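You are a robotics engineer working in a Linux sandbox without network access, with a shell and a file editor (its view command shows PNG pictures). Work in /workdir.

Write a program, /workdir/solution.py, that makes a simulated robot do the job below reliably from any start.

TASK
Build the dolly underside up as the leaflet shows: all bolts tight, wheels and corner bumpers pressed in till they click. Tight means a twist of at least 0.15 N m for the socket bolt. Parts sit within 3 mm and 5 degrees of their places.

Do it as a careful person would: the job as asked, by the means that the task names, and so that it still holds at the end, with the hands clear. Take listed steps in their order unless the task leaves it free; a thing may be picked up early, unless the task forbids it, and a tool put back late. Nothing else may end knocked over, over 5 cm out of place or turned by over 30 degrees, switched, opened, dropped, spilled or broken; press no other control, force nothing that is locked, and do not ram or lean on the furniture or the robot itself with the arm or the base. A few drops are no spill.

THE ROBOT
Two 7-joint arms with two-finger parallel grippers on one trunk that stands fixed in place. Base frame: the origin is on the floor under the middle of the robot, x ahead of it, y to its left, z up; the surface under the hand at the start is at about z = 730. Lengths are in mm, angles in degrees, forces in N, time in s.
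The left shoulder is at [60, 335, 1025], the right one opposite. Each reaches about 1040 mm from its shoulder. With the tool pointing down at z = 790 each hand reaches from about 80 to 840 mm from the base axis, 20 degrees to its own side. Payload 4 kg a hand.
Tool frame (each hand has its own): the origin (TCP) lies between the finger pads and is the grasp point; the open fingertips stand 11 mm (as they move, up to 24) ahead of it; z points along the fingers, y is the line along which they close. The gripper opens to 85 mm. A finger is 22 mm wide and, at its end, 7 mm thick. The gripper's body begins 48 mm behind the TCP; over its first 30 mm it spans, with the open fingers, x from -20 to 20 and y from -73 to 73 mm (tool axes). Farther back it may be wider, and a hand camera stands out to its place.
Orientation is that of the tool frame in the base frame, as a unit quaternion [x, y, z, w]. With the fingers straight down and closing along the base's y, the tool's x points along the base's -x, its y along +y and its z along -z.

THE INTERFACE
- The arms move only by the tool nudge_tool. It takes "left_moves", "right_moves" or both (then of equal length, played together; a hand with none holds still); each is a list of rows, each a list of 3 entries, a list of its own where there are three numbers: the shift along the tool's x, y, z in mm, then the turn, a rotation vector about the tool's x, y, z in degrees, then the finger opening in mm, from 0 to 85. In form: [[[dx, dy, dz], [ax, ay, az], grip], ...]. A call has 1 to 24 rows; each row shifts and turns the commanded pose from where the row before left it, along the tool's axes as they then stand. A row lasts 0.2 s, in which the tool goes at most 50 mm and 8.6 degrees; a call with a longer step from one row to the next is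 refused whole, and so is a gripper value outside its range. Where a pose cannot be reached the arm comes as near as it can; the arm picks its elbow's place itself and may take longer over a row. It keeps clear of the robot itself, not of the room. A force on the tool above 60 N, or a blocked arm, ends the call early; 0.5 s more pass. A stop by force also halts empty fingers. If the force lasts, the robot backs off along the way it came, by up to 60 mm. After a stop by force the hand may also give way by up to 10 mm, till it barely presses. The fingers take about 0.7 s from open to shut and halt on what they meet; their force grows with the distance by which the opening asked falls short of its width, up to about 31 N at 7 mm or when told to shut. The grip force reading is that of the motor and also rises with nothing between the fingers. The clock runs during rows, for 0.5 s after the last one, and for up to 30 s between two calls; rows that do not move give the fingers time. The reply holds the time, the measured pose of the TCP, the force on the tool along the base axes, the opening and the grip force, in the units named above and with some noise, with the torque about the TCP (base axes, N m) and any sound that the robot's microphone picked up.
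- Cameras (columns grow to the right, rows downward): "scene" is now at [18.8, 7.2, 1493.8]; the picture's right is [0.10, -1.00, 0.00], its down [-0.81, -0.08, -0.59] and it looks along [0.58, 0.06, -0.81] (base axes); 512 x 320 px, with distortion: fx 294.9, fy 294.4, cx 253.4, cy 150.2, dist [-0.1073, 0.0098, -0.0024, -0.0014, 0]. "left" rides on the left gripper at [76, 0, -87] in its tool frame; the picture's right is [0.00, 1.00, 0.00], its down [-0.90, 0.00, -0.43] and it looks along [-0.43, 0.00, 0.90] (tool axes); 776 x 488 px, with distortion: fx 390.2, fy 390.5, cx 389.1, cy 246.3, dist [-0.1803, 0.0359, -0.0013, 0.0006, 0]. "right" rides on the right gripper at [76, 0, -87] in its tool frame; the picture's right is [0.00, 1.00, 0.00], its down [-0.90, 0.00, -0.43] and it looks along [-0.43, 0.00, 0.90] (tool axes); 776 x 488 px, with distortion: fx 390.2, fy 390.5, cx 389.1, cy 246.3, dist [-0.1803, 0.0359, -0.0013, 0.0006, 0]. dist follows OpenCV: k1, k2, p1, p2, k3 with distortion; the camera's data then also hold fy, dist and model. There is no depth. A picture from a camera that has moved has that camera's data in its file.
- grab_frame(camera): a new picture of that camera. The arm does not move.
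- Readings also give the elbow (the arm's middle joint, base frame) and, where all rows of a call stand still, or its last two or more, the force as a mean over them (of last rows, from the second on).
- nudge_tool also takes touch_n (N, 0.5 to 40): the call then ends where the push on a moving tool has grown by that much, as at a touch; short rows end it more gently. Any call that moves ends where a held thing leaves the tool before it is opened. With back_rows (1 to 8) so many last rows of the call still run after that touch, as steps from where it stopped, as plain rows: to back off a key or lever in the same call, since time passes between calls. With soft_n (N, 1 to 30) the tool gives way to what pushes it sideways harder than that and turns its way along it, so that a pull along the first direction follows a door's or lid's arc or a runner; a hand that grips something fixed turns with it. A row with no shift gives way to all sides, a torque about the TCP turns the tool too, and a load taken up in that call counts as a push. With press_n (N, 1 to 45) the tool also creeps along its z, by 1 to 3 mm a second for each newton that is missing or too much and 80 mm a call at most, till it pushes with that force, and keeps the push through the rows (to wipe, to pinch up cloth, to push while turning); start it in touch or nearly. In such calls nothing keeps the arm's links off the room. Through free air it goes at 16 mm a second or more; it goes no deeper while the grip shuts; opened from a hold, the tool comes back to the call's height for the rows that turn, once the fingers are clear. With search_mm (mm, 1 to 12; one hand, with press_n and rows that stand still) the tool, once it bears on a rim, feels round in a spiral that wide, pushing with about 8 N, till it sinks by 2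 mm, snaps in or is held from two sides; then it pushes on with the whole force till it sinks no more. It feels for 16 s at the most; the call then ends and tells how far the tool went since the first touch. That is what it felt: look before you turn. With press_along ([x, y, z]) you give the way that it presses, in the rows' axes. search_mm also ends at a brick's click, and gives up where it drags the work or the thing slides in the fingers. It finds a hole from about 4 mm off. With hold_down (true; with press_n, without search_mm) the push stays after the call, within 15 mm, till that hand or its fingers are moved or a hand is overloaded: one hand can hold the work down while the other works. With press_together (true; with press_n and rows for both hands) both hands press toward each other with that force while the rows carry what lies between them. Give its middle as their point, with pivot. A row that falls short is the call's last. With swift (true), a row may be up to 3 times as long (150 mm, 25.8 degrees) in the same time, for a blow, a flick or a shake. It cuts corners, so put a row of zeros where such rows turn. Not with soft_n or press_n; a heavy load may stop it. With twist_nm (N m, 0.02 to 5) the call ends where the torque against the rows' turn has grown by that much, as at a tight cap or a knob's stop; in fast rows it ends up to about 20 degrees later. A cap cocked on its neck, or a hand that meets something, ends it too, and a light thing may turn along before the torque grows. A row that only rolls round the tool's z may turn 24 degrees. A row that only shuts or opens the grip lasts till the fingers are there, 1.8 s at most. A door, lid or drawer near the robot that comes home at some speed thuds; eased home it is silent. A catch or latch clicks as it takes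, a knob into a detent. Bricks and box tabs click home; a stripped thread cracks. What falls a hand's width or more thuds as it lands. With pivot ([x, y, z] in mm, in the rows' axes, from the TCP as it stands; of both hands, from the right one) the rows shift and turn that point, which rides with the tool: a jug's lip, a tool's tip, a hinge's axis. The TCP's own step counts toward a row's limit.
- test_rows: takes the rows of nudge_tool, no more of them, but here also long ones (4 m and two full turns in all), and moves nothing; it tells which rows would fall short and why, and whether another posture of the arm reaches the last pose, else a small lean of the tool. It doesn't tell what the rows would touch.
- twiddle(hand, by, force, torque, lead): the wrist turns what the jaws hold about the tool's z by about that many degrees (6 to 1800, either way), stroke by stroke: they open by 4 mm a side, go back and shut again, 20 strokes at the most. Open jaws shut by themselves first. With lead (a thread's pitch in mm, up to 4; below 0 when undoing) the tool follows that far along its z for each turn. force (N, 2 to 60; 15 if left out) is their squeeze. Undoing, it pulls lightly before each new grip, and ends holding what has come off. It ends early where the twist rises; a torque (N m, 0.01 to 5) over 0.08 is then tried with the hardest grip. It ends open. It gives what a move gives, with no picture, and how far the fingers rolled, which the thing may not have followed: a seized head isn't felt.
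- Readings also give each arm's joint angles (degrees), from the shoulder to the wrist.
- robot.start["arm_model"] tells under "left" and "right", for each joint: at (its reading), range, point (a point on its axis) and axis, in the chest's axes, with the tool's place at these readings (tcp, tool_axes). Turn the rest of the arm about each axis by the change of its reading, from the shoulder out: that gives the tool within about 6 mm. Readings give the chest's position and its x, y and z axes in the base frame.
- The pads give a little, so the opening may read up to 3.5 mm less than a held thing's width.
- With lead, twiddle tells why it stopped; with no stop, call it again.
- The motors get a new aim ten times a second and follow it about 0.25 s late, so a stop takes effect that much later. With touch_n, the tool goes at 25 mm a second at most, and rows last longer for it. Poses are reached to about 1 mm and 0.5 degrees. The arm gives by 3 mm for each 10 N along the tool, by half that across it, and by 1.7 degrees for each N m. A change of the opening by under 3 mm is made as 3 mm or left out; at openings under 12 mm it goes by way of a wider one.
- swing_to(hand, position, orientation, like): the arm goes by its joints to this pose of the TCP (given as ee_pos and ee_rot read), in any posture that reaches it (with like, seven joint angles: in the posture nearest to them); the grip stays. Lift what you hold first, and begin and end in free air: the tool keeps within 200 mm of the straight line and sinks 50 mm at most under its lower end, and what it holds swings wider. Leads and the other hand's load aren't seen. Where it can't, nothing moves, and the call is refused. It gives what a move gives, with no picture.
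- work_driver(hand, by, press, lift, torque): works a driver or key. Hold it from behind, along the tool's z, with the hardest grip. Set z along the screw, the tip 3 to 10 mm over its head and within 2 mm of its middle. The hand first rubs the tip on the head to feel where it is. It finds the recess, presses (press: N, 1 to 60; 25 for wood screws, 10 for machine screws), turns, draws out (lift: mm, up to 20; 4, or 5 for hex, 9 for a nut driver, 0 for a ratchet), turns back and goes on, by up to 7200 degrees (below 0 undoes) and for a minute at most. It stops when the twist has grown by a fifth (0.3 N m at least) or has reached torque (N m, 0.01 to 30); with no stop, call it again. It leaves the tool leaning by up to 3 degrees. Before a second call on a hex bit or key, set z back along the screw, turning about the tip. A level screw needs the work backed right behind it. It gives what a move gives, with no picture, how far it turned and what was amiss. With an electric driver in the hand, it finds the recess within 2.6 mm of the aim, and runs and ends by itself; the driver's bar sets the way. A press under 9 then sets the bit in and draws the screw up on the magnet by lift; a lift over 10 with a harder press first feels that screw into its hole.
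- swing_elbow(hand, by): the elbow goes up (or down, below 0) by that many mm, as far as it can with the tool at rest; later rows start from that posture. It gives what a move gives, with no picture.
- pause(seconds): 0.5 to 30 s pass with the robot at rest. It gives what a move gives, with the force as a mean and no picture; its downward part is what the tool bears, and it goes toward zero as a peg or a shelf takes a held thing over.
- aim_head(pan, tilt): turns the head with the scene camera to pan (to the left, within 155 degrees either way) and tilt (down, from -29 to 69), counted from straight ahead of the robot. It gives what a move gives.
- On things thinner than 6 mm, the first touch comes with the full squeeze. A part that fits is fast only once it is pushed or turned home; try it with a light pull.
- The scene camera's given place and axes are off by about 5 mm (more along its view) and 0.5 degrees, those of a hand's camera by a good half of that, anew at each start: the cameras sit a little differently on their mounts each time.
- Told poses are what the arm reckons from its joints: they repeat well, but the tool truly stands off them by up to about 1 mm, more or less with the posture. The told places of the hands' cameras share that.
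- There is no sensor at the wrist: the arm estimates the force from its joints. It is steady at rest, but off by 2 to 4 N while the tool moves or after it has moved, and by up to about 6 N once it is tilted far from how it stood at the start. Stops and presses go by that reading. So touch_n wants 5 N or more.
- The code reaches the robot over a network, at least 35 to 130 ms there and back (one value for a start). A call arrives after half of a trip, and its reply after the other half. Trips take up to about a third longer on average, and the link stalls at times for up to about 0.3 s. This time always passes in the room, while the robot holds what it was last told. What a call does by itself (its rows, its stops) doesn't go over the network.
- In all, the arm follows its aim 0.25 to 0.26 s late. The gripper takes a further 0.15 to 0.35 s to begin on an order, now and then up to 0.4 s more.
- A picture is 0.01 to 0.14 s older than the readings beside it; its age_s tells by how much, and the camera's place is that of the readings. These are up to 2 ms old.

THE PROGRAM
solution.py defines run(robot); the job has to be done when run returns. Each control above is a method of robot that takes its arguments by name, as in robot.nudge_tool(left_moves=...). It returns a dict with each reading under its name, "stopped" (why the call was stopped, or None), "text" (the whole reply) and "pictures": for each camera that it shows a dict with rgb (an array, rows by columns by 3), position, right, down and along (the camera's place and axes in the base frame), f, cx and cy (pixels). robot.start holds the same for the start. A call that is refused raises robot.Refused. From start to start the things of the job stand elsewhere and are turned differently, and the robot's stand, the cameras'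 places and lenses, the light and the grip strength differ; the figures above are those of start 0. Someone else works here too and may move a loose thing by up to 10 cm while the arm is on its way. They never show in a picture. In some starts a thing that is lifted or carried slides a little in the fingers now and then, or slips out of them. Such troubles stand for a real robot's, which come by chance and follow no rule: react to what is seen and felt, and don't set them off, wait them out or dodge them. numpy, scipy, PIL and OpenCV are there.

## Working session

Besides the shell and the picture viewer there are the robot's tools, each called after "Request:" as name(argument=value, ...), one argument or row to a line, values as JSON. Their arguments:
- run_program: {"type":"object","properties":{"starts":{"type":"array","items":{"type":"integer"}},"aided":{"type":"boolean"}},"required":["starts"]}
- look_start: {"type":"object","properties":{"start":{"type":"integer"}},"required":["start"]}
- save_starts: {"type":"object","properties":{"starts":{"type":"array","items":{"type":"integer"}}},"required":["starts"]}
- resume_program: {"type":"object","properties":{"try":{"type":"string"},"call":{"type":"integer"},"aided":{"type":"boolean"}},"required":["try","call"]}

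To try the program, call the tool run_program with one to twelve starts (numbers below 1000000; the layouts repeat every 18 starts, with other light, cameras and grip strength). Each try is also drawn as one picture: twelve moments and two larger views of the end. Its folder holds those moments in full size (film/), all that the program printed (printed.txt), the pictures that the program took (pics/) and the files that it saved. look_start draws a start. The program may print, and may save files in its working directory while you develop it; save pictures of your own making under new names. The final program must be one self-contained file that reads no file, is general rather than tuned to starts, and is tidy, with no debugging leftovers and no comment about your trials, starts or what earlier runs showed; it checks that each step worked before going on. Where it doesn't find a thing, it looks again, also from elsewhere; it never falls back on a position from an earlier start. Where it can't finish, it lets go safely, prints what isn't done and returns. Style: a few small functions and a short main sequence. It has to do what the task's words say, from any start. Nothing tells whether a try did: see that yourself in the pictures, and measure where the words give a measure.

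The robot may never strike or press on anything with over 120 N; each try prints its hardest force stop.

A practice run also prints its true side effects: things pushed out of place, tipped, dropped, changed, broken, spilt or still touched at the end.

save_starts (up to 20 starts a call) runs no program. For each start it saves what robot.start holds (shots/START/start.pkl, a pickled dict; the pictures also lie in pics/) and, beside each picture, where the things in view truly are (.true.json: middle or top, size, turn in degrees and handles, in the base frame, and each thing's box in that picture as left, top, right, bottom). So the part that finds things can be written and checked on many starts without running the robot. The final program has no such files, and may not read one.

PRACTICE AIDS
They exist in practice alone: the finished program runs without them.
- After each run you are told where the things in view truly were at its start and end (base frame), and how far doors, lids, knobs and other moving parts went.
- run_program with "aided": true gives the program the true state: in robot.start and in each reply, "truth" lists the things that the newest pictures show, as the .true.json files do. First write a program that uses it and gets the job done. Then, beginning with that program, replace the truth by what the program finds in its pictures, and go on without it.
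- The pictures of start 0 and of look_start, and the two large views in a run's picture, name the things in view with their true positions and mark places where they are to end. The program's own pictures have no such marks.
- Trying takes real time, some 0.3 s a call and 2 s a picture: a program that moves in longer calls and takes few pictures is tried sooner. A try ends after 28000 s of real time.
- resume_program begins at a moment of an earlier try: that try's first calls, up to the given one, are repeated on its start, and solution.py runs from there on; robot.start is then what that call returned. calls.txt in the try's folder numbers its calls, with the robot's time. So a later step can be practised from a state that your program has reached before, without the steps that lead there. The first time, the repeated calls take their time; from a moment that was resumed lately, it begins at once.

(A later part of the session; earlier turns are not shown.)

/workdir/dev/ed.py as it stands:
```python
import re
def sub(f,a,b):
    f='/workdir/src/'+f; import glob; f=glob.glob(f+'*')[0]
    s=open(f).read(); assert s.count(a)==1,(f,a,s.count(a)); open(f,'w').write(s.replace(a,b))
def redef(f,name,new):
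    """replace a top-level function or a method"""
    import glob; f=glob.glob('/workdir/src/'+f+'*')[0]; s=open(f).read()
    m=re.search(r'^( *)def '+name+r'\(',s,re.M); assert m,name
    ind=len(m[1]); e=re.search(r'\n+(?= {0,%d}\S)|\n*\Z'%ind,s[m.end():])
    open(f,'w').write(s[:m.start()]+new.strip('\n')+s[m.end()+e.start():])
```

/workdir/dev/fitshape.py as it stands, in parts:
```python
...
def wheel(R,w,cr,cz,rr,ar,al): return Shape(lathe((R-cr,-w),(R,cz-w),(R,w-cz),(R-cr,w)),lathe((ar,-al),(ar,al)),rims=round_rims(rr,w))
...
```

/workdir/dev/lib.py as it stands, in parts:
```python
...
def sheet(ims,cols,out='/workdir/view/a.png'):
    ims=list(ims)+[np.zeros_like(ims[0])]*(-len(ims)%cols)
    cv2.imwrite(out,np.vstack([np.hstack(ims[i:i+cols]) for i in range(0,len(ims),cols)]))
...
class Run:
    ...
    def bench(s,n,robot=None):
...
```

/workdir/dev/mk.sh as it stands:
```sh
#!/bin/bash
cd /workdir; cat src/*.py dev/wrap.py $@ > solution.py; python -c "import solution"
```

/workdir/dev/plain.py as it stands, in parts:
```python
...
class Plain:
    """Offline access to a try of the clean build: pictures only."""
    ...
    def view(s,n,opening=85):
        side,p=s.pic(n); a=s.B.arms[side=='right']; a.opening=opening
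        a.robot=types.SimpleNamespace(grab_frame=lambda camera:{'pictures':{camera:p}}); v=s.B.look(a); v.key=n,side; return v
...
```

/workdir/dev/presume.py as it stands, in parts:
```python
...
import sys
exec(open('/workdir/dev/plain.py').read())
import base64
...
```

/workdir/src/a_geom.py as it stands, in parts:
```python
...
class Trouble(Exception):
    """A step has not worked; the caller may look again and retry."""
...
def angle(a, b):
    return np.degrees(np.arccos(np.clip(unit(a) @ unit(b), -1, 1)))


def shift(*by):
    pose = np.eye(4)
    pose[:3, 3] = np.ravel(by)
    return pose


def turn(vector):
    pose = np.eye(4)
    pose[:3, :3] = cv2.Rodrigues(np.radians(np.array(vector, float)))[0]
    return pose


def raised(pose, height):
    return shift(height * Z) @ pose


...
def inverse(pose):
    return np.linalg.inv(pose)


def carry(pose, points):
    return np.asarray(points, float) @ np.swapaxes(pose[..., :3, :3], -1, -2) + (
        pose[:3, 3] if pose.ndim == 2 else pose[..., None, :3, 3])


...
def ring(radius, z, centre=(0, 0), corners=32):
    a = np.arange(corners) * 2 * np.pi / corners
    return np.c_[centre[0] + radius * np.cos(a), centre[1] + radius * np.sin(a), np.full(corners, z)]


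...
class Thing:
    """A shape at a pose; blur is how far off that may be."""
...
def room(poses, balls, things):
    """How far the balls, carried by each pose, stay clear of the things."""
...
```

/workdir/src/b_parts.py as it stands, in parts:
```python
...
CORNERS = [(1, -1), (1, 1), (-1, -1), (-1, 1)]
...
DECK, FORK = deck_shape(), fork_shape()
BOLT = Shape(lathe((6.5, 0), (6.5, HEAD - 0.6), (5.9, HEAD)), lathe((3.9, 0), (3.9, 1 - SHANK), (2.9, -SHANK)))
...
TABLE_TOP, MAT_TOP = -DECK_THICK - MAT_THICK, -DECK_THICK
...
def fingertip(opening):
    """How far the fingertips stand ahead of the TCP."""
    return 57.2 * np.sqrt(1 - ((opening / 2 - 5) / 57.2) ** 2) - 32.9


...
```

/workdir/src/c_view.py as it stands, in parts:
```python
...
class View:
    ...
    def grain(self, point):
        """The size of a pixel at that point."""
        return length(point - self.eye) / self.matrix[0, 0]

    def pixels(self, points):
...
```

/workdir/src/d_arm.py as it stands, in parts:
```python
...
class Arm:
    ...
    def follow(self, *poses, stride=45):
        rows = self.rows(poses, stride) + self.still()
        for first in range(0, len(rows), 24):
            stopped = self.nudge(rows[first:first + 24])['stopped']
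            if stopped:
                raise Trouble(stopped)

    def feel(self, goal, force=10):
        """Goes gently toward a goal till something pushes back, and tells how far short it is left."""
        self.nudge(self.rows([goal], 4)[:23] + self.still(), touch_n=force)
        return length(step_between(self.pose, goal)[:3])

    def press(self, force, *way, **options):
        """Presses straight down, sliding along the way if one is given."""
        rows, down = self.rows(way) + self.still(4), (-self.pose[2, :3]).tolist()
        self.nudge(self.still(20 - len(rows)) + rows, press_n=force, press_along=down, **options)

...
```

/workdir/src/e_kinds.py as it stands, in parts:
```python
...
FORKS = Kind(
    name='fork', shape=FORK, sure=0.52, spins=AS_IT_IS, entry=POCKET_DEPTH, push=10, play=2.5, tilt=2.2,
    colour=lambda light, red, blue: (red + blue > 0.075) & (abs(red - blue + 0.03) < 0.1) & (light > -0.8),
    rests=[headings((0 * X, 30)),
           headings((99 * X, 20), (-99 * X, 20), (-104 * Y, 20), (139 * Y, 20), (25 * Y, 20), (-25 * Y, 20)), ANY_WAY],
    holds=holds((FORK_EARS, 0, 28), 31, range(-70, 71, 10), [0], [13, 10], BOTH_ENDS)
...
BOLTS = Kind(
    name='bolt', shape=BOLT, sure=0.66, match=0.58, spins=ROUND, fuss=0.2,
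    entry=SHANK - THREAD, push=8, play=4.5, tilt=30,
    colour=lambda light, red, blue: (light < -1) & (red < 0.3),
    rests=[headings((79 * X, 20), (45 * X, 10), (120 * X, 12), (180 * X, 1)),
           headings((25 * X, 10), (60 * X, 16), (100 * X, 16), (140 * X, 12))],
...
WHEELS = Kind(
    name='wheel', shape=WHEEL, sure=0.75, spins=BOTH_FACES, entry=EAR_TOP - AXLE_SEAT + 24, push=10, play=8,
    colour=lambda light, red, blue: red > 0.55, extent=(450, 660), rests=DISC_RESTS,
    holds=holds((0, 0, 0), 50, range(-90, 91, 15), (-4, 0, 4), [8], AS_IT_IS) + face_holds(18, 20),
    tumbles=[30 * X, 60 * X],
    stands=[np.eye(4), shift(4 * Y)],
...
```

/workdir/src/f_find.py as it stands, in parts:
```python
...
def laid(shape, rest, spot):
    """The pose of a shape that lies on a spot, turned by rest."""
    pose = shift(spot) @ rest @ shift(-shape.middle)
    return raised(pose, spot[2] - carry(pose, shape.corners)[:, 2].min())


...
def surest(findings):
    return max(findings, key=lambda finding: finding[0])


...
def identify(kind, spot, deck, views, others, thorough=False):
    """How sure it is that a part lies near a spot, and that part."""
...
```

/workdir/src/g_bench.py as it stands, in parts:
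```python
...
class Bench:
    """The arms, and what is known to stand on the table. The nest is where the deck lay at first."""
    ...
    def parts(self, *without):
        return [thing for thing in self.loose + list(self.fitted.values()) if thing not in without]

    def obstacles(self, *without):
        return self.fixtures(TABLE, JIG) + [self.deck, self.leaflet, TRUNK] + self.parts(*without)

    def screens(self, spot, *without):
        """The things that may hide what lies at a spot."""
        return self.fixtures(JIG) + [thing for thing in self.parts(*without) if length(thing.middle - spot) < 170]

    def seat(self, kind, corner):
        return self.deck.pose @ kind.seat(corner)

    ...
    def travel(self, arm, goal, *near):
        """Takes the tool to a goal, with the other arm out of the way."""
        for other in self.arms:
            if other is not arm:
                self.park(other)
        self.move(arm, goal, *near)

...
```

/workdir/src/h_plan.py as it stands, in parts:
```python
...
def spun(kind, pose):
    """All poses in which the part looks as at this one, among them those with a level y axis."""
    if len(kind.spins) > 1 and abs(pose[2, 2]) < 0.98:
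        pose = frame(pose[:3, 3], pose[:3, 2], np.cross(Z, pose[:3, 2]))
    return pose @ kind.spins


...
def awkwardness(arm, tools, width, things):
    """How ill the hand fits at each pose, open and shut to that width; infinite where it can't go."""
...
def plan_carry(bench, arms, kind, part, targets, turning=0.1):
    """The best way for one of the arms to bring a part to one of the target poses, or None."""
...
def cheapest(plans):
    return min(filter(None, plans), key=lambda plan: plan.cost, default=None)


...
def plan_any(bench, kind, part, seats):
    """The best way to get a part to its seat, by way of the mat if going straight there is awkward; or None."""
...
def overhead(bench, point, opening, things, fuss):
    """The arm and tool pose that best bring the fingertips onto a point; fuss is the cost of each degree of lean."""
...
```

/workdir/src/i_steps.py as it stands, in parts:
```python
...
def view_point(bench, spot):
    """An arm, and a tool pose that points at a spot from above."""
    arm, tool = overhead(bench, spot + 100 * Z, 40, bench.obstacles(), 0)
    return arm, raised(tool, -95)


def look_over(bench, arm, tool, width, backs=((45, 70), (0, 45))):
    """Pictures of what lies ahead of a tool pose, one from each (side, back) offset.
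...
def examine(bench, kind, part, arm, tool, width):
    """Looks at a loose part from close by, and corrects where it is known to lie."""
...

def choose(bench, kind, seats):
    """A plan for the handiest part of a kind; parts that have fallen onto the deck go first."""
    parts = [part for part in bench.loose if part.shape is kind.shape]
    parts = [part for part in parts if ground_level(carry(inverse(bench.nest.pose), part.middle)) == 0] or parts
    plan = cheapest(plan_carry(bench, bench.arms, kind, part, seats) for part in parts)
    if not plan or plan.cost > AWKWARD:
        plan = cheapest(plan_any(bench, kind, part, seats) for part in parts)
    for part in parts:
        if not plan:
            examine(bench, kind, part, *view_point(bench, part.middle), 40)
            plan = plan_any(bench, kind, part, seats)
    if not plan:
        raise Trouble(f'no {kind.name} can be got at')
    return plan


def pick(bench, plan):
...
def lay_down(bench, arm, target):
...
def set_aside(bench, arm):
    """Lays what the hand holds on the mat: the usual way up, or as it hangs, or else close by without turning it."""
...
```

View /workdir/view/a.png

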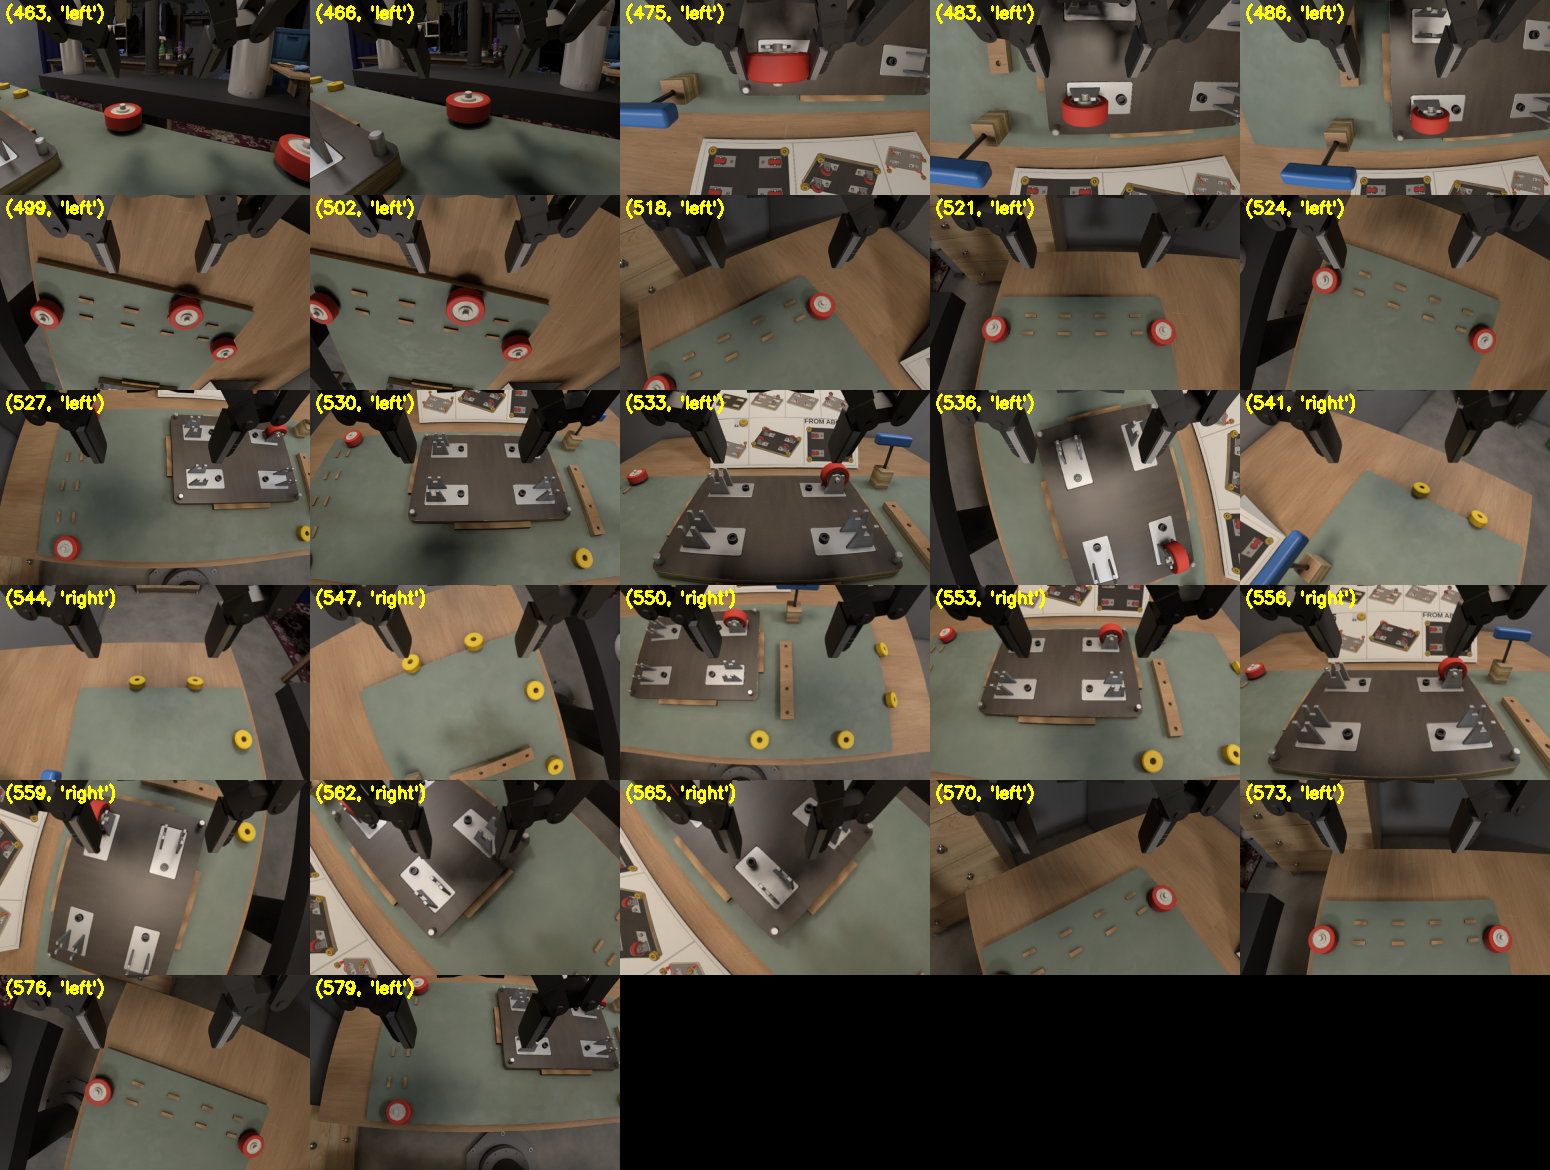

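```bash
cd /workdir; grep -l "no wheel can" runs/0[23]*/printed.txt; grep -c "^wheel.*left the tool" runs/02[2-9]*/printed.txt runs/03[15]*/printed.txt | grep -v ":0" | tr '\n' ' '; echo; grep -h "left the tool" runs/02[6-9]*/printed.txt runs/03[15]*/printed.txt | cut -d' ' -f1 | sort | uniq -c; sed -n 503,517p runs/035_start107/calls.txt; sed -n 225,262p runs/035_start103/calls.txt | tr '\n' ';'
cat > /tmp/v.py <<'EOF'
exec(open('/workdir/dev/plain.py').read())
P=Plain('035_start107','029_start85'); B=P.B
known=[carry(B.seat(WHEELS,c),(0,0,0)) for c in CORNERS[:3]]; ims=[]
for n in P.grabs[-62:]:
    v=P.view(n); r=v.rgb.astype(float); m=((r[...,0]>1.9*r[...,1]+12)&(r[...,0]>1.9*r[...,2]+12)&(r[...,0]>70)).astype(np.uint8)
    for k in known:
        if (k-v.eye)@v.pose[:3,2]>10: cv2.circle(m,tuple(np.clip(v.pixels(k),-5000,5000).astype(int).tolist()),int(45/v.grain(k)),0,-1)
    N,lab,st,cen=cv2.connectedComponentsWithStats(m)
    for i in range(1,N):
        if st[i,4]>25:
            u,w=cen[i].astype(int); im=np.pad(v.rgb[:,:,::-1],((50,50),(50,50),(0,0)))[w:w+100,u:u+100].copy(); cv2.putText(im,str(n),(2,12),0,.4,(0,255,255),1); ims.append((st[i,4],im))
ims.sort(key=lambda e:-e[0]); print(len(ims)); sheet([im for _,im in ims[:60]],12)
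EOF
python /tmp/v.py
```

```text
runs/023_start7/printed.txt
runs/028_start57/printed.txt
runs/035_start107/printed.txt
runs/023_start4/printed.txt:1 runs/026_start57/printed.txt:1 runs/026_start62/printed.txt:2 runs/028_start57/printed.txt:1 runs/028_start75/printed.txt:1 runs/029_start57/printed.txt:1 runs/029_start78/printed.txt:3 runs/035_start107/printed.txt:1 
     10 bolt
      5 bumper
      5 fork
     10 wheel
503 1481.7 s test_rows
504 1483.1 s nudge_tool
505 1485.5 s nudge_tool
506 1486.9 s nudge_tool
507 1489.1 s nudge_tool
508 1490.9 s nudge_tool
509 1491.1 s test_rows
510 1494.8 s nudge_tool
511 1498.0 s nudge_tool
512 1499.2 s nudge_tool
513 1500.2 s nudge_tool
514 1500.4 s test_rows
515 1503.5 s nudge_tool
516 1503.6 s test_rows
517 1505.8 s nudge_tool
225 356.2 s test_rows;226 357.4 s nudge_tool;227 359.9 s nudge_tool;228 361.3 s nudge_tool;229 362.5 s nudge_tool;230 364.3 s nudge_tool;231 364.4 s test_rows;232 366.4 s nudge_tool;233 366.5 s grab_frame;234 368.9 s nudge_tool;235 370.1 s nudge_tool;236 374.7 s nudge_tool;237 379.3 s nudge_tool;238 381.4 s nudge_tool;239 382.4 s nudge_tool;240 382.5 s test_rows;241 383.9 s nudge_tool;242 384.0 s grab_frame;243 384.2 s test_rows;244 385.6 s nudge_tool;245 385.7 s grab_frame;246 396.5 s test_rows;247 401.3 s nudge_tool;248 401.4 s test_rows;249 405.4 s nudge_tool;250 405.5 s grab_frame;251 405.7 s test_rows;252 407.1 s nudge_tool;253 407.2 s grab_frame;254 409.6 s test_rows;255 410.8 s nudge_tool;256 413.2 s nudge_tool;257 414.6 s nudge_tool;258 415.8 s nudge_tool;259 417.6 s nudge_tool;260 417.7 s test_rows;261 421.8 s nudge_tool;262 421.9 s grab_frame;111
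```

View /workdir/view/a.png

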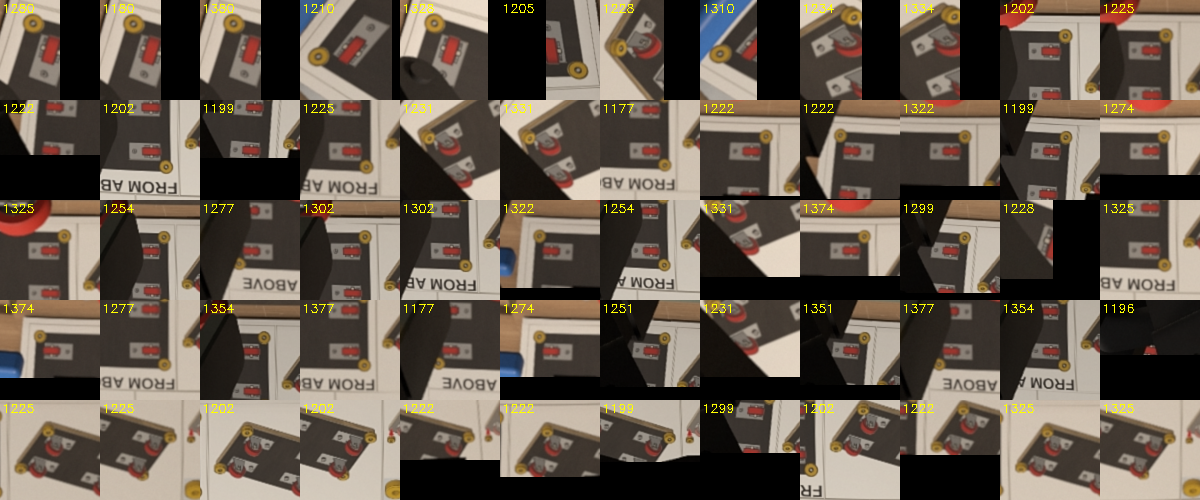

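```bash
cd /workdir; cat > /tmp/e.py <<'EOF'
exec(open('/workdir/dev/ed.py').read())
sub('i','''def choose(bench, kind, seats):''','''def rake(bench, part):
    """Drags a part that can't be gripped where it lies a little way into the open, under the shut fingertips."""
    corners, things = carry(part.pose, part.shape.corners), bench.obstacles(part)
    ways = ring(20, 0, corners=12)
    gaps = sum(room([shift(share * way) @ part.pose for way in ways], part.shape.balls, things[1:]) for share in (0.4, 1))
    for way, lead in itertools.product(ways[np.argsort(-gaps)[:4]], (0, 0.15, 0.3)):
        swept = [Thing(thing.shape, shift(-way) @ thing.pose) for thing in things[1:]]
        with contextlib.suppress(Trouble):
            arm, tool = overhead(bench, corners[corners[:, 2].argmax()] + lead * way, 0, things + swept, 0.3)
            arm.grip = 0
            bench.travel(arm, raised(tool, 25))
            arm.feel(raised(tool, 3))
            arm.press(5, shift(way / 2) @ arm.pose, shift(way) @ arm.pose)
            return arm.follow(raised(arm.pose, 40))


def choose(bench, kind, seats):''')
sub('i','''    if not plan:
        raise Trouble(f'no {kind.name} can be got at')''','''    if not plan:
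        for part in parts[:1]:
            rake(bench, part)
        raise Trouble(f'no {kind.name} can be got at')''')
EOF
python /tmp/e.py; cat > /tmp/v.py <<'EOF'
exec(open('/workdir/dev/plain.py').read())
P=Plain('035_start103','029_start85'); B=P.B
B.fitted={(FORKS,c):Thing(FORK,B.seat(FORKS,c)) for c in CORNERS}
spot=np.array([652,-62,742.]); V=[P.view(n) for n in (996,999)]
s,part=identify(BOLTS,spot,B.deck.pose,V,B.screens(spot)); B.loose=[part]; rel=inverse(B.deck.pose)@part.pose; print(s,rel)
seats=spun(BOLTS,B.seat(BOLTS,(-1,1)))
t=time.time(); print(plan_any(B,BOLTS,part,seats),time.time()-t)
for d in ((0,-4,0),(0,-7,0),(0,-10,0),(4,-4,0),(7,-7,0),(8,0,0)):
    p=Thing(BOLT,shift(d)@part.pose); B.loose=[p]; pl=plan_any(B,BOLTS,p,seats); print(d,pl and (pl.cost,pl.hold.width))
B.loose=[part]
B.travel=lambda arm,g:print('travel',arm.side,carry(inverse(B.deck.pose),carry(g,fingertip(0)*Z))-25*Z,angle(g[:3,2],-Z),g[:3,1])
for a in B.arms: a.feel=lambda *k:0; a.follow=lambda *k:0; a.press=lambda f,*w,a=a:print('way',w[-1][:3,3]-a.pose[:3,3])
t=time.time(); rake(B,part); print(time.time()-t)
EOF
python /tmp/v.py
```

```text
0.8802338492440422 [[   0.27   -0.23    0.94   70.89]
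 [   0.96    0.08   -0.26 -163.66]
 [  -0.02    0.97    0.24  -10.79]
 [   0.      0.      0.      1.  ]]
None 3.2994964122772217
(0, -4, 0) (np.float64(29.977445555776182), 26)
(0, -7, 0) (np.float64(34.126523820369044), 26)
(0, -10, 0) (np.float64(36.1248018551636), 26)
(4, -4, 0) (np.float64(19.337690203771565), 26)
(7, -7, 0) (np.float64(34.3118602555832), 26)
(8, 0, 0) (np.float64(39.12724981651047), 26)
travel right [  76.25 -165.04    2.8 ] 29.999999999999993 [0.4  0.82 0.41]
way [ 10.   -17.32   0.  ]
0.20621919631958008
```

```bash
cd /workdir; cat > /tmp/e.py <<'EOF'
exec(open('/workdir/dev/ed.py').read())
redef('i','rake','''
def rake(bench, part):
    """Drags a part that can't be gripped where it lies a little way into the open, under the shut fingertips."""
    corners, things = carry(part.pose, part.shape.corners), bench.obstacles(part)
    ways, options = ring(20, 0, corners=12), []
    gaps = sum(room([shift(way / n) @ part.pose for way in ways], part.shape.balls, things[1:]) for n in (1, 3))
    for i, lead in itertools.product(np.argsort(-gaps)[:5], (0, 0.15, 0.3)):
        swept = things + [Thing(thing.shape, shift(-ways[i]) @ thing.pose) for thing in things[1:]]
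        with contextlib.suppress(Trouble):
            arm, tool = overhead(bench, corners[corners[:, 2].argmax()] + lead * ways[i], 0, swept, 1)
            cost = awkwardness(arm, tool[None], 0, swept)[0] + angle(tool[:3, 2], -Z) + 20 * lead - gaps[i]
            options.append((cost, arm, tool, ways[i]))
    if options:
        _, arm, tool, way = min(options, key=lambda option: option[0])
        arm.grip = 0
        bench.travel(arm, raised(tool, 25))
        arm.feel(raised(tool, 3))
        arm.press(5, shift(way / 2) @ arm.pose, shift(way) @ arm.pose)
        arm.follow(raised(arm.pose, 40))
''')
EOF
python /tmp/e.py; sed -i '/^for d in/,+1d; /print(plan_any/d' /tmp/v.py; python /tmp/v.py
cat > dev/x3.py <<'EOF'

def build(bench):
    D = bench.deck.pose; k = int(abs(D[0, 3]) * 1000) % 4
    spots = [((68, -164), 0), ((-72, 164), 180), ((119, 92), 90), ((-119, -95), -90)]
    for (xy, yaw) in (spots[k], spots[(k + 1) % 4]):
      try:
        target = raised(laid(BOLT, turn(yaw * Z) @ turn(79 * Y), carry(D, (*xy, MAT_TOP))), 18)
        parts = [p for p in bench.loose if p.shape is BOLT]
        draft = cheapest(plan_carry(bench, bench.arms, BOLTS, p, spun(BOLTS, target)) for p in parts)
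        if not draft: print('no draft', xy); continue
        examine(bench, BOLTS, draft.part, draft.arm, draft.grasp, draft.hold.width)
        plan = plan_carry(bench, [draft.arm], BOLTS, draft.part, spun(BOLTS, draft.target), 4); pick(bench, plan)
        lay_down(bench, plan.arm, plan.target); part = bench.loose[-1]; part.pose = raised(part.pose, -18)
        seats = spun(BOLTS, bench.seat(BOLTS, (1, 1)))
        for i in range(3):
            arm, tool = view_point(bench, part.middle)
            views = look_over(bench, arm, tool, 40, ((45, 70), (0, 45), (-45, 70)))
            spot = carry(inverse(D), part.middle)
            s, seen = surest([identify(BOLTS, carry(D, (spot[0] + dx, spot[1] + dy, MAT_TOP)), D, views, bench.screens(part.middle, part)) for dx, dy in ((0, 0), (15, 0), (-15, 0), (0, 15), (0, -15))])
            if s < BOLTS.sure: print('lost', s); break
            part.pose = seen.pose; pl = plan_any(bench, BOLTS, part, seats)
            print(xy, i, f'{s:.2f}', carry(inverse(D), part.middle), part.pose[:3, 2] * 10, 'plan', pl and (round(pl.cost), pl.hold.width))
            if (pl and i) or i == 2: break
            rake(bench, part)
        if pl:
            pick(bench, pl); print('picked', pl.arm.opening); set_aside(bench, pl.arm)
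      except Trouble as t: print('trouble', t); free_hands(bench)
def free_hands(bench, f=free_hands):
    if any(a.load for a in bench.arms): f(bench)
Bench.to_do = lambda s: []
EOF
dev/mk.sh dev/x3.py
```

```text
0.8802338492440422 [[   0.27   -0.23    0.94   70.89]
 [   0.96    0.08   -0.26 -163.66]
 [  -0.02    0.97    0.24  -10.79]
 [   0.      0.      0.      1.  ]]
travel left [  76.25 -168.04    0.34] 15.999999999999995 [-0.27 -0.96  0.09]
way [  0. -20.   0.]
3.0701420307159424
```

Request:
run_program(
  starts=[103,0,3,6,9,16],
  aided=true,
)

```text
start 103: the program ran to its end; ended at 237 s after 130 calls; force stops 0; side effects: none; picture: runs/036_start103/film.png
truly, at the start (base frame, mm): castor fork middle [512.0, 425.0, 764.0], turned -25.0 degrees; castor fork middle [395.0, 258.0, 764.0], turned -110.0 degrees; castor fork middle [598.0, 366.0, 764.0], turned -96.0 degrees; castor fork middle [732.0, 357.0, 764.0], turned -13.0 degrees; socket bolt middle [469.0, -335.0, 747.0], turned 40.0 degrees; castor wheel middle [396.0, 562.0, 754.0], turned 7.0 degrees; corner bumper middle [510.0, -179.0, 750.0], turned -5.0 degrees; socket bolt middle [641.0, -299.0, 747.0], turned 62.0 degrees; castor wheel middle [727.0, 449.0, 759.0], turned -155.0 degrees; corner bumper middle [414.0, -91.0, 750.0], turned 51.0 degrees; socket bolt middle [429.0, 75.0, 747.0], turned 69.0 degrees; castor wheel middle [391.0, 475.0, 759.0], turned -99.0 degrees; corner bumper middle [408.0, -219.0, 750.0], turned -84.0 degrees; socket bolt middle [642.0, -246.0, 747.0], turned 28.0 degrees; castor wheel middle [477.0, 560.0, 749.0], turned 172.0 degrees; corner bumper middle [414.0, -331.0, 750.0], turned -117.0 degrees
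truly, at the end (base frame, mm): castor fork middle [512.0, 425.0, 764.0], turned -25.0 degrees; castor fork middle [395.0, 258.0, 764.0], turned -110.0 degrees; castor fork middle [598.0, 366.0, 764.0], turned -96.0 degrees; castor fork middle [732.0, 357.0, 764.0], turned -13.0 degrees; corner bumper middle [510.0, -179.0, 750.0], turned -5.0 degrees; socket bolt middle [641.0, -299.0, 747.0], turned 62.0 degrees; castor wheel middle [727.0, 449.0, 759.0], turned -155.0 degrees; corner bumper middle [414.0, -91.0, 750.0], turned 51.0 degrees; socket bolt middle [447.0, 37.0, 747.0], turned 5.0 degrees; corner bumper middle [408.0, -219.0, 750.0], turned -84.0 degrees; socket bolt middle [642.0, -246.0, 747.0], turned 28.0 degrees; castor wheel middle [477.0, 560.0, 749.0], turned 172.0 degrees; corner bumper middle [414.0, -331.0, 750.0], turned -117.0 degrees; dolly board middle [545.0, 100.0, 760.0], turned -90.0 degrees; dolly deck middle [585.0, 100.0, 758.0], turned -90.0 degrees; hex key middle [680.0, -135.0, 805.0], turned -90.0 degrees
trouble stopped in row 10 (right hand): the held thing left the tool; the commanded pose is now the measured one
(68, -164) 0 0.88 [  62.4 -165.2  -11.9] [9.7 0.8 2.3] plan None
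(68, -164) 1 1.00 [  63.1 -173.   -12.1] [ 9.8 -0.3  2.1] plan (23, 26)
picked 24.9
The dolly is built.
clock 237 calls 130 cpu 79 real 424

start 0: the program ran to its end; ended at 322 s after 167 calls; force stops 0; side effects: none; picture: runs/036_start0/film.png
truly, at the start (base frame, mm): castor fork middle [415.0, 92.0, 764.0], turned 24.0 degrees; castor fork middle [373.0, 207.0, 764.0], turned -92.0 degrees; castor fork middle [680.0, 336.0, 764.0], turned -165.0 degrees; castor fork middle [773.0, 322.0, 752.0], turned 87.0 degrees; socket bolt middle [510.0, -406.0, 741.0], turned -141.0 degrees; castor wheel middle [692.0, 465.0, 759.0], turned 12.0 degrees; corner bumper middle [385.0, -217.0, 750.0], turned 158.0 degrees; socket bolt middle [503.0, -329.0, 747.0], turned 99.0 degrees; castor wheel middle [518.0, 484.0, 759.0], turned 113.0 degrees; corner bumper middle [382.0, -31.0, 750.0], turned -9.0 degrees; socket bolt middle [399.0, -311.0, 747.0], turned 3.0 degrees; castor wheel middle [449.0, 289.0, 759.0], turned 3.0 degrees; corner bumper middle [608.0, -296.0, 750.0], turned 159.0 degrees; socket bolt middle [443.0, -220.0, 747.0], turned 39.0 degrees; castor wheel middle [374.0, 294.0, 759.0], turned -54.0 degrees; corner bumper middle [394.0, -130.0, 750.0], turned 83.0 degrees
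truly, at the end (base frame, mm): castor fork middle [415.0, 92.0, 764.0], turned 24.0 degrees; castor fork middle [373.0, 207.0, 764.0], turned -92.0 degrees; castor fork middle [680.0, 336.0, 764.0], turned -165.0 degrees; castor fork middle [773.0, 322.0, 752.0], turned 87.0 degrees; socket bolt middle [509.0, -406.0, 741.0], turned -144.0 degrees; castor wheel middle [692.0, 465.0, 759.0], turned 12.0 degrees; corner bumper middle [385.0, -217.0, 750.0], turned 158.0 degrees; socket bolt middle [503.0, -329.0, 747.0], turned 99.0 degrees; castor wheel middle [518.0, 484.0, 759.0], turned 113.0 degrees; corner bumper middle [382.0, -31.0, 750.0], turned -9.0 degrees; socket bolt middle [399.0, -311.0, 747.0], turned 3.0 degrees; castor wheel middle [449.0, 289.0, 759.0], turned 3.0 degrees; corner bumper middle [608.0, -296.0, 750.0], turned 159.0 degrees; socket bolt middle [520.0, -238.0, 747.0], turned 57.0 degrees; castor wheel middle [374.0, 294.0, 759.0], turned -54.0 degrees; corner bumper middle [394.0, -130.0, 750.0], turned 83.0 degrees
(-119, -95) 0 1.12 [-118.8  -95.5  -11.7] [ 0.2 -9.7  2.4] plan (19, 26)
(-119, -95) 1 1.14 [-128.3  -95.3  -11.7] [-0.2 -9.7  2.5] plan (13, 26)
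picked 24.1
(68, -164) 0 1.06 [  66.9 -165.9  -11.8] [9.7 1.  2.3] plan (38, 26)
(68, -164) 1 0.99 [  67.1 -174.9  -12.1] [9.6 1.7 2.1] plan (40, 26)
picked 24.1
The dolly is built.
clock 322 calls 167 cpu 120 real 609

start 3: the program ran to its end; ended at 371 s after 164 calls; force stops 0; side effects: none; picture: runs/036_start3/film.png
truly, at the start (base frame, mm): castor fork middle [364.0, -29.0, 764.0], turned 143.0 degrees; castor fork middle [393.0, 255.0, 764.0], turned -32.0 degrees; castor fork middle [632.0, 223.0, 764.0], turned 14.0 degrees; castor fork middle [642.0, 300.0, 764.0], turned 165.0 degrees; socket bolt middle [358.0, -108.0, 747.0], turned 43.0 degrees; castor wheel middle [340.0, 460.0, 749.0], turned -16.0 degrees; corner bumper middle [381.0, -455.0, 748.0], turned 119.0 degrees; socket bolt middle [374.0, -386.0, 747.0], turned 98.0 degrees; castor wheel middle [442.0, 462.0, 754.0], turned 107.0 degrees; corner bumper middle [366.0, -322.0, 750.0], turned 101.0 degrees; socket bolt middle [348.0, 61.0, 747.0], turned 175.0 degrees; castor wheel middle [548.0, 460.0, 749.0], turned 93.0 degrees; corner bumper middle [589.0, -434.0, 750.0], turned -51.0 degrees; socket bolt middle [345.0, -274.0, 747.0], turned 175.0 degrees; castor wheel middle [690.0, 416.0, 749.0], turned -2.0 degrees; corner bumper middle [518.0, -403.0, 750.0], turned -132.0 degrees
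truly, at the end (base frame, mm): castor fork middle [364.0, -29.0, 764.0], turned 143.0 degrees; castor fork middle [393.0, 255.0, 764.0], turned -32.0 degrees; castor fork middle [632.0, 223.0, 764.0], turned 13.0 degrees; castor fork middle [642.0, 300.0, 764.0], turned 165.0 degrees; socket bolt middle [522.0, -291.0, 747.0], turned 56.0 degrees; corner bumper middle [381.0, -456.0, 748.0], turned 118.0 degrees; socket bolt middle [374.0, -386.0, 747.0], turned 98.0 degrees; corner bumper middle [366.0, -322.0, 750.0], turned 101.0 degrees; socket bolt middle [348.0, 61.0, 747.0], turned 175.0 degrees; corner bumper middle [589.0, -434.0, 750.0], turned -51.0 degrees; socket bolt middle [371.0, -129.0, 747.0], turned 177.0 degrees; corner bumper middle [518.0, -403.0, 750.0], turned -132.0 degrees; dolly board middle [495.0, 0.0, 760.0], turned -90.0 degrees; dolly deck middle [535.0, 0.0, 758.0], turned -90.0 degrees; hex key middle [630.0, -235.0, 805.0], turned -90.0 degrees; dolly leaflet middle [807.0, -13.0, 863.0], turned -86.0 degrees
(119, 92) 0 1.08 [119.4  92.8 -11.7] [-0.1  9.7  2.5] plan (37, 26)
(119, 92) 1 1.13 [140.8  87.6 -12.2] [-4.9  8.3  2.5] plan (12, 13)
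picked 12.9
(-119, -95) 0 1.03 [-119.1  -95.   -11.6] [ 0.2 -9.7  2.6] plan (31, 26)
(-119, -95) 1 0.97 [-129.4  -95.5  -11.6] [ 2.8 -9.2  2.6] plan (15, 8)
picked 5.9
The dolly is built.
clock 371 calls 164 cpu 151 real 701

start 6: the program ran to its end; ended at 352 s after 174 calls; force stops 0; side effects: none; picture: runs/036_start6/film.png
truly, at the start (base frame, mm): castor fork middle [465.0, 247.0, 764.0], turned 43.0 degrees; castor fork middle [573.0, 266.0, 764.0], turned -82.0 degrees; castor fork middle [661.0, 241.0, 764.0], turned 98.0 degrees; castor fork middle [771.0, 291.0, 764.0], turned -72.0 degrees; socket bolt middle [467.0, -301.0, 747.0], turned -5.0 degrees; castor wheel middle [470.0, 417.0, 759.0], turned -141.0 degrees; corner bumper middle [469.0, -430.0, 750.0], turned 180.0 degrees; socket bolt middle [431.0, -216.0, 747.0], turned 9.0 degrees; castor wheel middle [700.0, 448.0, 759.0], turned -164.0 degrees; corner bumper middle [509.0, -294.0, 750.0], turned 77.0 degrees; socket bolt middle [406.0, -81.0, 742.0], turned 178.0 degrees; castor wheel middle [590.0, 373.0, 759.0], turned -1.0 degrees; corner bumper middle [622.0, -356.0, 750.0], turned 88.0 degrees; socket bolt middle [430.0, -158.0, 747.0], turned 49.0 degrees; castor wheel middle [606.0, 460.0, 749.0], turned -171.0 degrees; corner bumper middle [459.0, -70.0, 750.0], turned -81.0 degrees
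truly, at the end (base frame, mm): castor fork middle [465.0, 247.0, 764.0], turned 43.0 degrees; castor fork middle [573.0, 266.0, 764.0], turned -82.0 degrees; castor fork middle [661.0, 241.0, 764.0], turned 98.0 degrees; socket bolt middle [467.0, -301.0, 747.0], turned -5.0 degrees; castor wheel middle [470.0, 417.0, 759.0], turned -141.0 degrees; corner bumper middle [469.0, -430.0, 750.0], turned 180.0 degrees; socket bolt middle [431.0, -216.0, 747.0], turned 9.0 degrees; corner bumper middle [509.0, -294.0, 750.0], turned 77.0 degrees; castor wheel middle [590.0, 373.0, 759.0], turned -1.0 degrees; corner bumper middle [622.0, -356.0, 750.0], turned 88.0 degrees; socket bolt middle [461.0, -150.0, 747.0], turned -127.0 degrees; corner bumper middle [459.0, -70.0, 750.0], turned -81.0 degrees; dolly board middle [595.0, 0.0, 760.0], turned -90.0 degrees; dolly deck middle [635.0, 0.0, 758.0], turned -90.0 degrees; hex key middle [730.0, -235.0, 805.0], turned -90.0 degrees
(68, -164) 0 1.01 [  64.4 -164.9  -11.6] [9.7 0.4 2.6] plan None
(68, -164) 1 0.95 [  63.7 -164.7  -12.1] [9.8 0.6 2.1] plan None
(68, -164) 2 1.05 [  64.2 -171.2  -12.2] [9.8 0.  2. ] plan (47, 26)
picked 23.9
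(-72, 164) 0 0.73 [-74.  163.3 -12.3] [-9.8 -0.5  1.9] plan (34, 26)
(-72, 164) 1 0.88 [-74.9 173.3 -12.2] [-9.7 -1.1  2. ] plan (12, 26)
picked 25.2
The dolly is built.
clock 352 calls 174 cpu 144 real 679

start 9: the program ran to its end; ended at 319 s after 176 calls; force stops 0; side effects: none; picture: runs/036_start9/film.png
truly, at the start (base frame, mm): castor fork middle [619.0, 335.0, 764.0], turned 44.0 degrees; castor fork middle [471.0, 446.0, 764.0], turned 89.0 degrees; castor fork middle [709.0, 398.0, 764.0], turned -90.0 degrees; castor fork middle [856.0, 375.0, 759.0], turned -10.0 degrees; socket bolt middle [560.0, -286.0, 747.0], turned 62.0 degrees; castor wheel middle [513.0, 560.0, 749.0], turned -155.0 degrees; corner bumper middle [735.0, -334.0, 750.0], turned 8.0 degrees; socket bolt middle [470.0, 159.0, 747.0], turned 6.0 degrees; castor wheel middle [637.0, 560.0, 749.0], turned -113.0 degrees; corner bumper middle [680.0, -300.0, 750.0], turned -13.0 degrees; socket bolt middle [539.0, -177.0, 747.0], turned -72.0 degrees; castor wheel middle [475.0, 294.0, 759.0], turned 45.0 degrees; corner bumper middle [485.0, -211.0, 750.0], turned -101.0 degrees; socket bolt middle [758.0, -281.0, 747.0], turned 121.0 degrees; corner bumper middle [488.0, -57.0, 750.0], turned 112.0 degrees; hex key middle [780.0, -135.0, 805.0], turned -90.0 degrees
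truly, at the end (base frame, mm): castor fork middle [619.0, 335.0, 764.0], turned 44.0 degrees; castor fork middle [471.0, 446.0, 764.0], turned 89.0 degrees; castor fork middle [709.0, 398.0, 764.0], turned -90.0 degrees; castor fork middle [856.0, 375.0, 759.0], turned -10.0 degrees; socket bolt middle [610.0, -189.0, 747.0], turned -52.0 degrees; castor wheel middle [513.0, 561.0, 749.0], turned -155.0 degrees; corner bumper middle [735.0, -334.0, 750.0], turned 8.0 degrees; castor wheel middle [637.0, 561.0, 749.0], turned -113.0 degrees; corner bumper middle [680.0, -300.0, 750.0], turned -13.0 degrees; socket bolt middle [539.0, -177.0, 747.0], turned -72.0 degrees; castor wheel middle [475.0, 294.0, 759.0], turned 45.0 degrees; corner bumper middle [485.0, -211.0, 750.0], turned -101.0 degrees; socket bolt middle [758.0, -281.0, 747.0], turned 121.0 degrees; castor wheel middle [842.0, 455.0, 754.0], turned 108.0 degrees; hex key middle [780.0, -133.0, 805.0], turned -157.0 degrees; dolly board middle [645.0, 100.0, 760.0], turned -90.0 degrees
(-119, -95) 0 0.92 [-119.5  -95.2  -11.8] [ 0.4 -9.7  2.4] plan (16, 26)
(-119, -95) 1 1.02 [-122.7  -94.5  -12. ] [ 0.8 -9.7  2.2] plan (13, 26)
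picked 24.9
(68, -164) 0 1.04 [  70.3 -165.4  -12. ] [9.7 0.5 2.2] plan None
(68, -164) 1 1.09 [  71.1 -175.1  -12. ] [9.7 0.5 2.2] plan None
(68, -164) 2 1.14 [  74.3 -184.3  -11.9] [9.7 0.3 2.3] plan (19, 13)
picked 12.8
The dolly is built.
clock 319 calls 176 cpu 114 real 569

start 16: the program ran to its end; ended at 315 s after 166 calls; force stops 0; side effects: dolly bolt2 is still touched; picture: runs/036_start16/film.png
truly, at the start (base frame, mm): castor fork middle [328.0, 342.0, 764.0], turned 38.0 degrees; castor fork middle [275.0, 171.0, 764.0], turned -87.0 degrees; castor fork middle [683.0, 426.0, 752.0], turned -19.0 degrees; castor fork middle [553.0, 401.0, 764.0], turned 97.0 degrees; socket bolt middle [318.0, -259.0, 747.0], turned 68.0 degrees; castor wheel middle [279.0, 517.0, 759.0], turned 81.0 degrees; corner bumper middle [353.0, -165.0, 750.0], turned -172.0 degrees; castor wheel middle [456.0, 560.0, 749.0], turned -168.0 degrees; corner bumper middle [313.0, -316.0, 750.0], turned -156.0 degrees; castor wheel middle [565.0, 486.0, 759.0], turned -142.0 degrees; corner bumper middle [540.0, -291.0, 750.0], turned -32.0 degrees; socket bolt middle [417.0, -315.0, 747.0], turned -4.0 degrees; castor wheel middle [320.0, 439.0, 759.0], turned -138.0 degrees; corner bumper middle [378.0, -234.0, 750.0], turned -75.0 degrees; hex key middle [580.0, -135.0, 805.0], turned -90.0 degrees; dolly deck middle [485.0, 100.0, 758.0], turned -90.0 degrees
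truly, at the end (base frame, mm): castor fork middle [328.0, 342.0, 764.0], turned 38.0 degrees; castor fork middle [275.0, 171.0, 764.0], turned -87.0 degrees; castor fork middle [683.0, 426.0, 752.0], turned -19.0 degrees; castor fork middle [553.0, 401.0, 764.0], turned 97.0 degrees; socket bolt middle [318.0, -259.0, 747.0], turned 68.0 degrees; corner bumper middle [353.0, -165.0, 750.0], turned -172.0 degrees; corner bumper middle [313.0, -316.0, 750.0], turned -156.0 degrees; socket bolt middle [619.0, 192.0, 748.0], turned 32.0 degrees; corner bumper middle [540.0, -291.0, 750.0], turned -32.0 degrees; socket bolt middle [417.0, -315.0, 747.0], turned -4.0 degrees; castor wheel middle [320.0, 439.0, 759.0], turned -138.0 degrees; corner bumper middle [378.0, -234.0, 750.0], turned -75.0 degrees; dolly leaflet middle [781.0, 129.0, 863.0], turned -91.0 degrees; dolly deck middle [485.0, 100.0, 758.0], turned -90.0 degrees; dolly board middle [445.0, 100.0, 760.0], turned -90.0 degrees; hex key middle [580.0, -135.0, 805.0], turned -90.0 degrees
(-72, 164) 0 1.09 [-70.4 163.4 -11.9] [-9.7 -1.   2.3] plan (35, 26)
(-72, 164) 1 1.17 [-71.3 170.4 -12. ] [-9.5 -2.1  2.2] plan (14, 26)
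picked 24.1
(119, 92) 0 0.80 [117.3  92.2  -9.3] [-0.2  8.6  5.1] plan None
(119, 92) 1 0.92 [127.2  93.1 -13.3] [0.1 8.5 5.2] plan None
(119, 92) 2 0.83 [133.7  90.8  -9.4] [-0.6  8.7  4.9] plan (8, 13)
trouble the fingers closed on nothing
The dolly is built.
clock 315 calls 166 cpu 138 real 592
```

```bash
cd /workdir; cat src/*.py > solution.py; python -c "import solution"; awk 'length>120' solution.py | wc -l; mkdir -p bak/s12; cp src/* bak/s12/; cp solution.py bak/final_s12.py; diff bak/final_s11.py solution.py
```

```text
0
1304a1305,1324
> def rake(bench, part):
>     """Drags a part that can't be gripped where it lies a little way into the open, under the shut fingertips."""
>     corners, things = carry(part.pose, part.shape.corners), bench.obstacles(part)
>     ways, options = ring(20, 0, corners=12), []
>     gaps = sum(room([shift(way / n) @ part.pose for way in ways], part.shape.balls, things[1:]) for n in (1, 3))
>     for i, lead in itertools.product(np.argsort(-gaps)[:5], (0, 0.15, 0.3)):
>         swept = things + [Thing(thing.shape, shift(-ways[i]) @ thing.pose) for thing in things[1:]]
>         with contextlib.suppress(Trouble):
>             arm, tool = overhead(bench, corners[corners[:, 2].argmax()] + lead * ways[i], 0, swept, 1)
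>             cost = awkwardness(arm, tool[None], 0, swept)[0] + angle(tool[:3, 2], -Z) + 20 * lead - gaps[i]
>             options.append((cost, arm, tool, ways[i]))
>     if options:
>         _, arm, tool, way = min(options, key=lambda option: option[0])
>         arm.grip = 0
>         bench.travel(arm, raised(tool, 25))
>         arm.feel(raised(tool, 3))
>         arm.press(5, shift(way / 2) @ arm.pose, shift(way) @ arm.pose)
>         arm.follow(raised(arm.pose, 40))
> 
> 
1316a1337,1338
>         for part in parts[:1]:
>             rake(bench, part)
```

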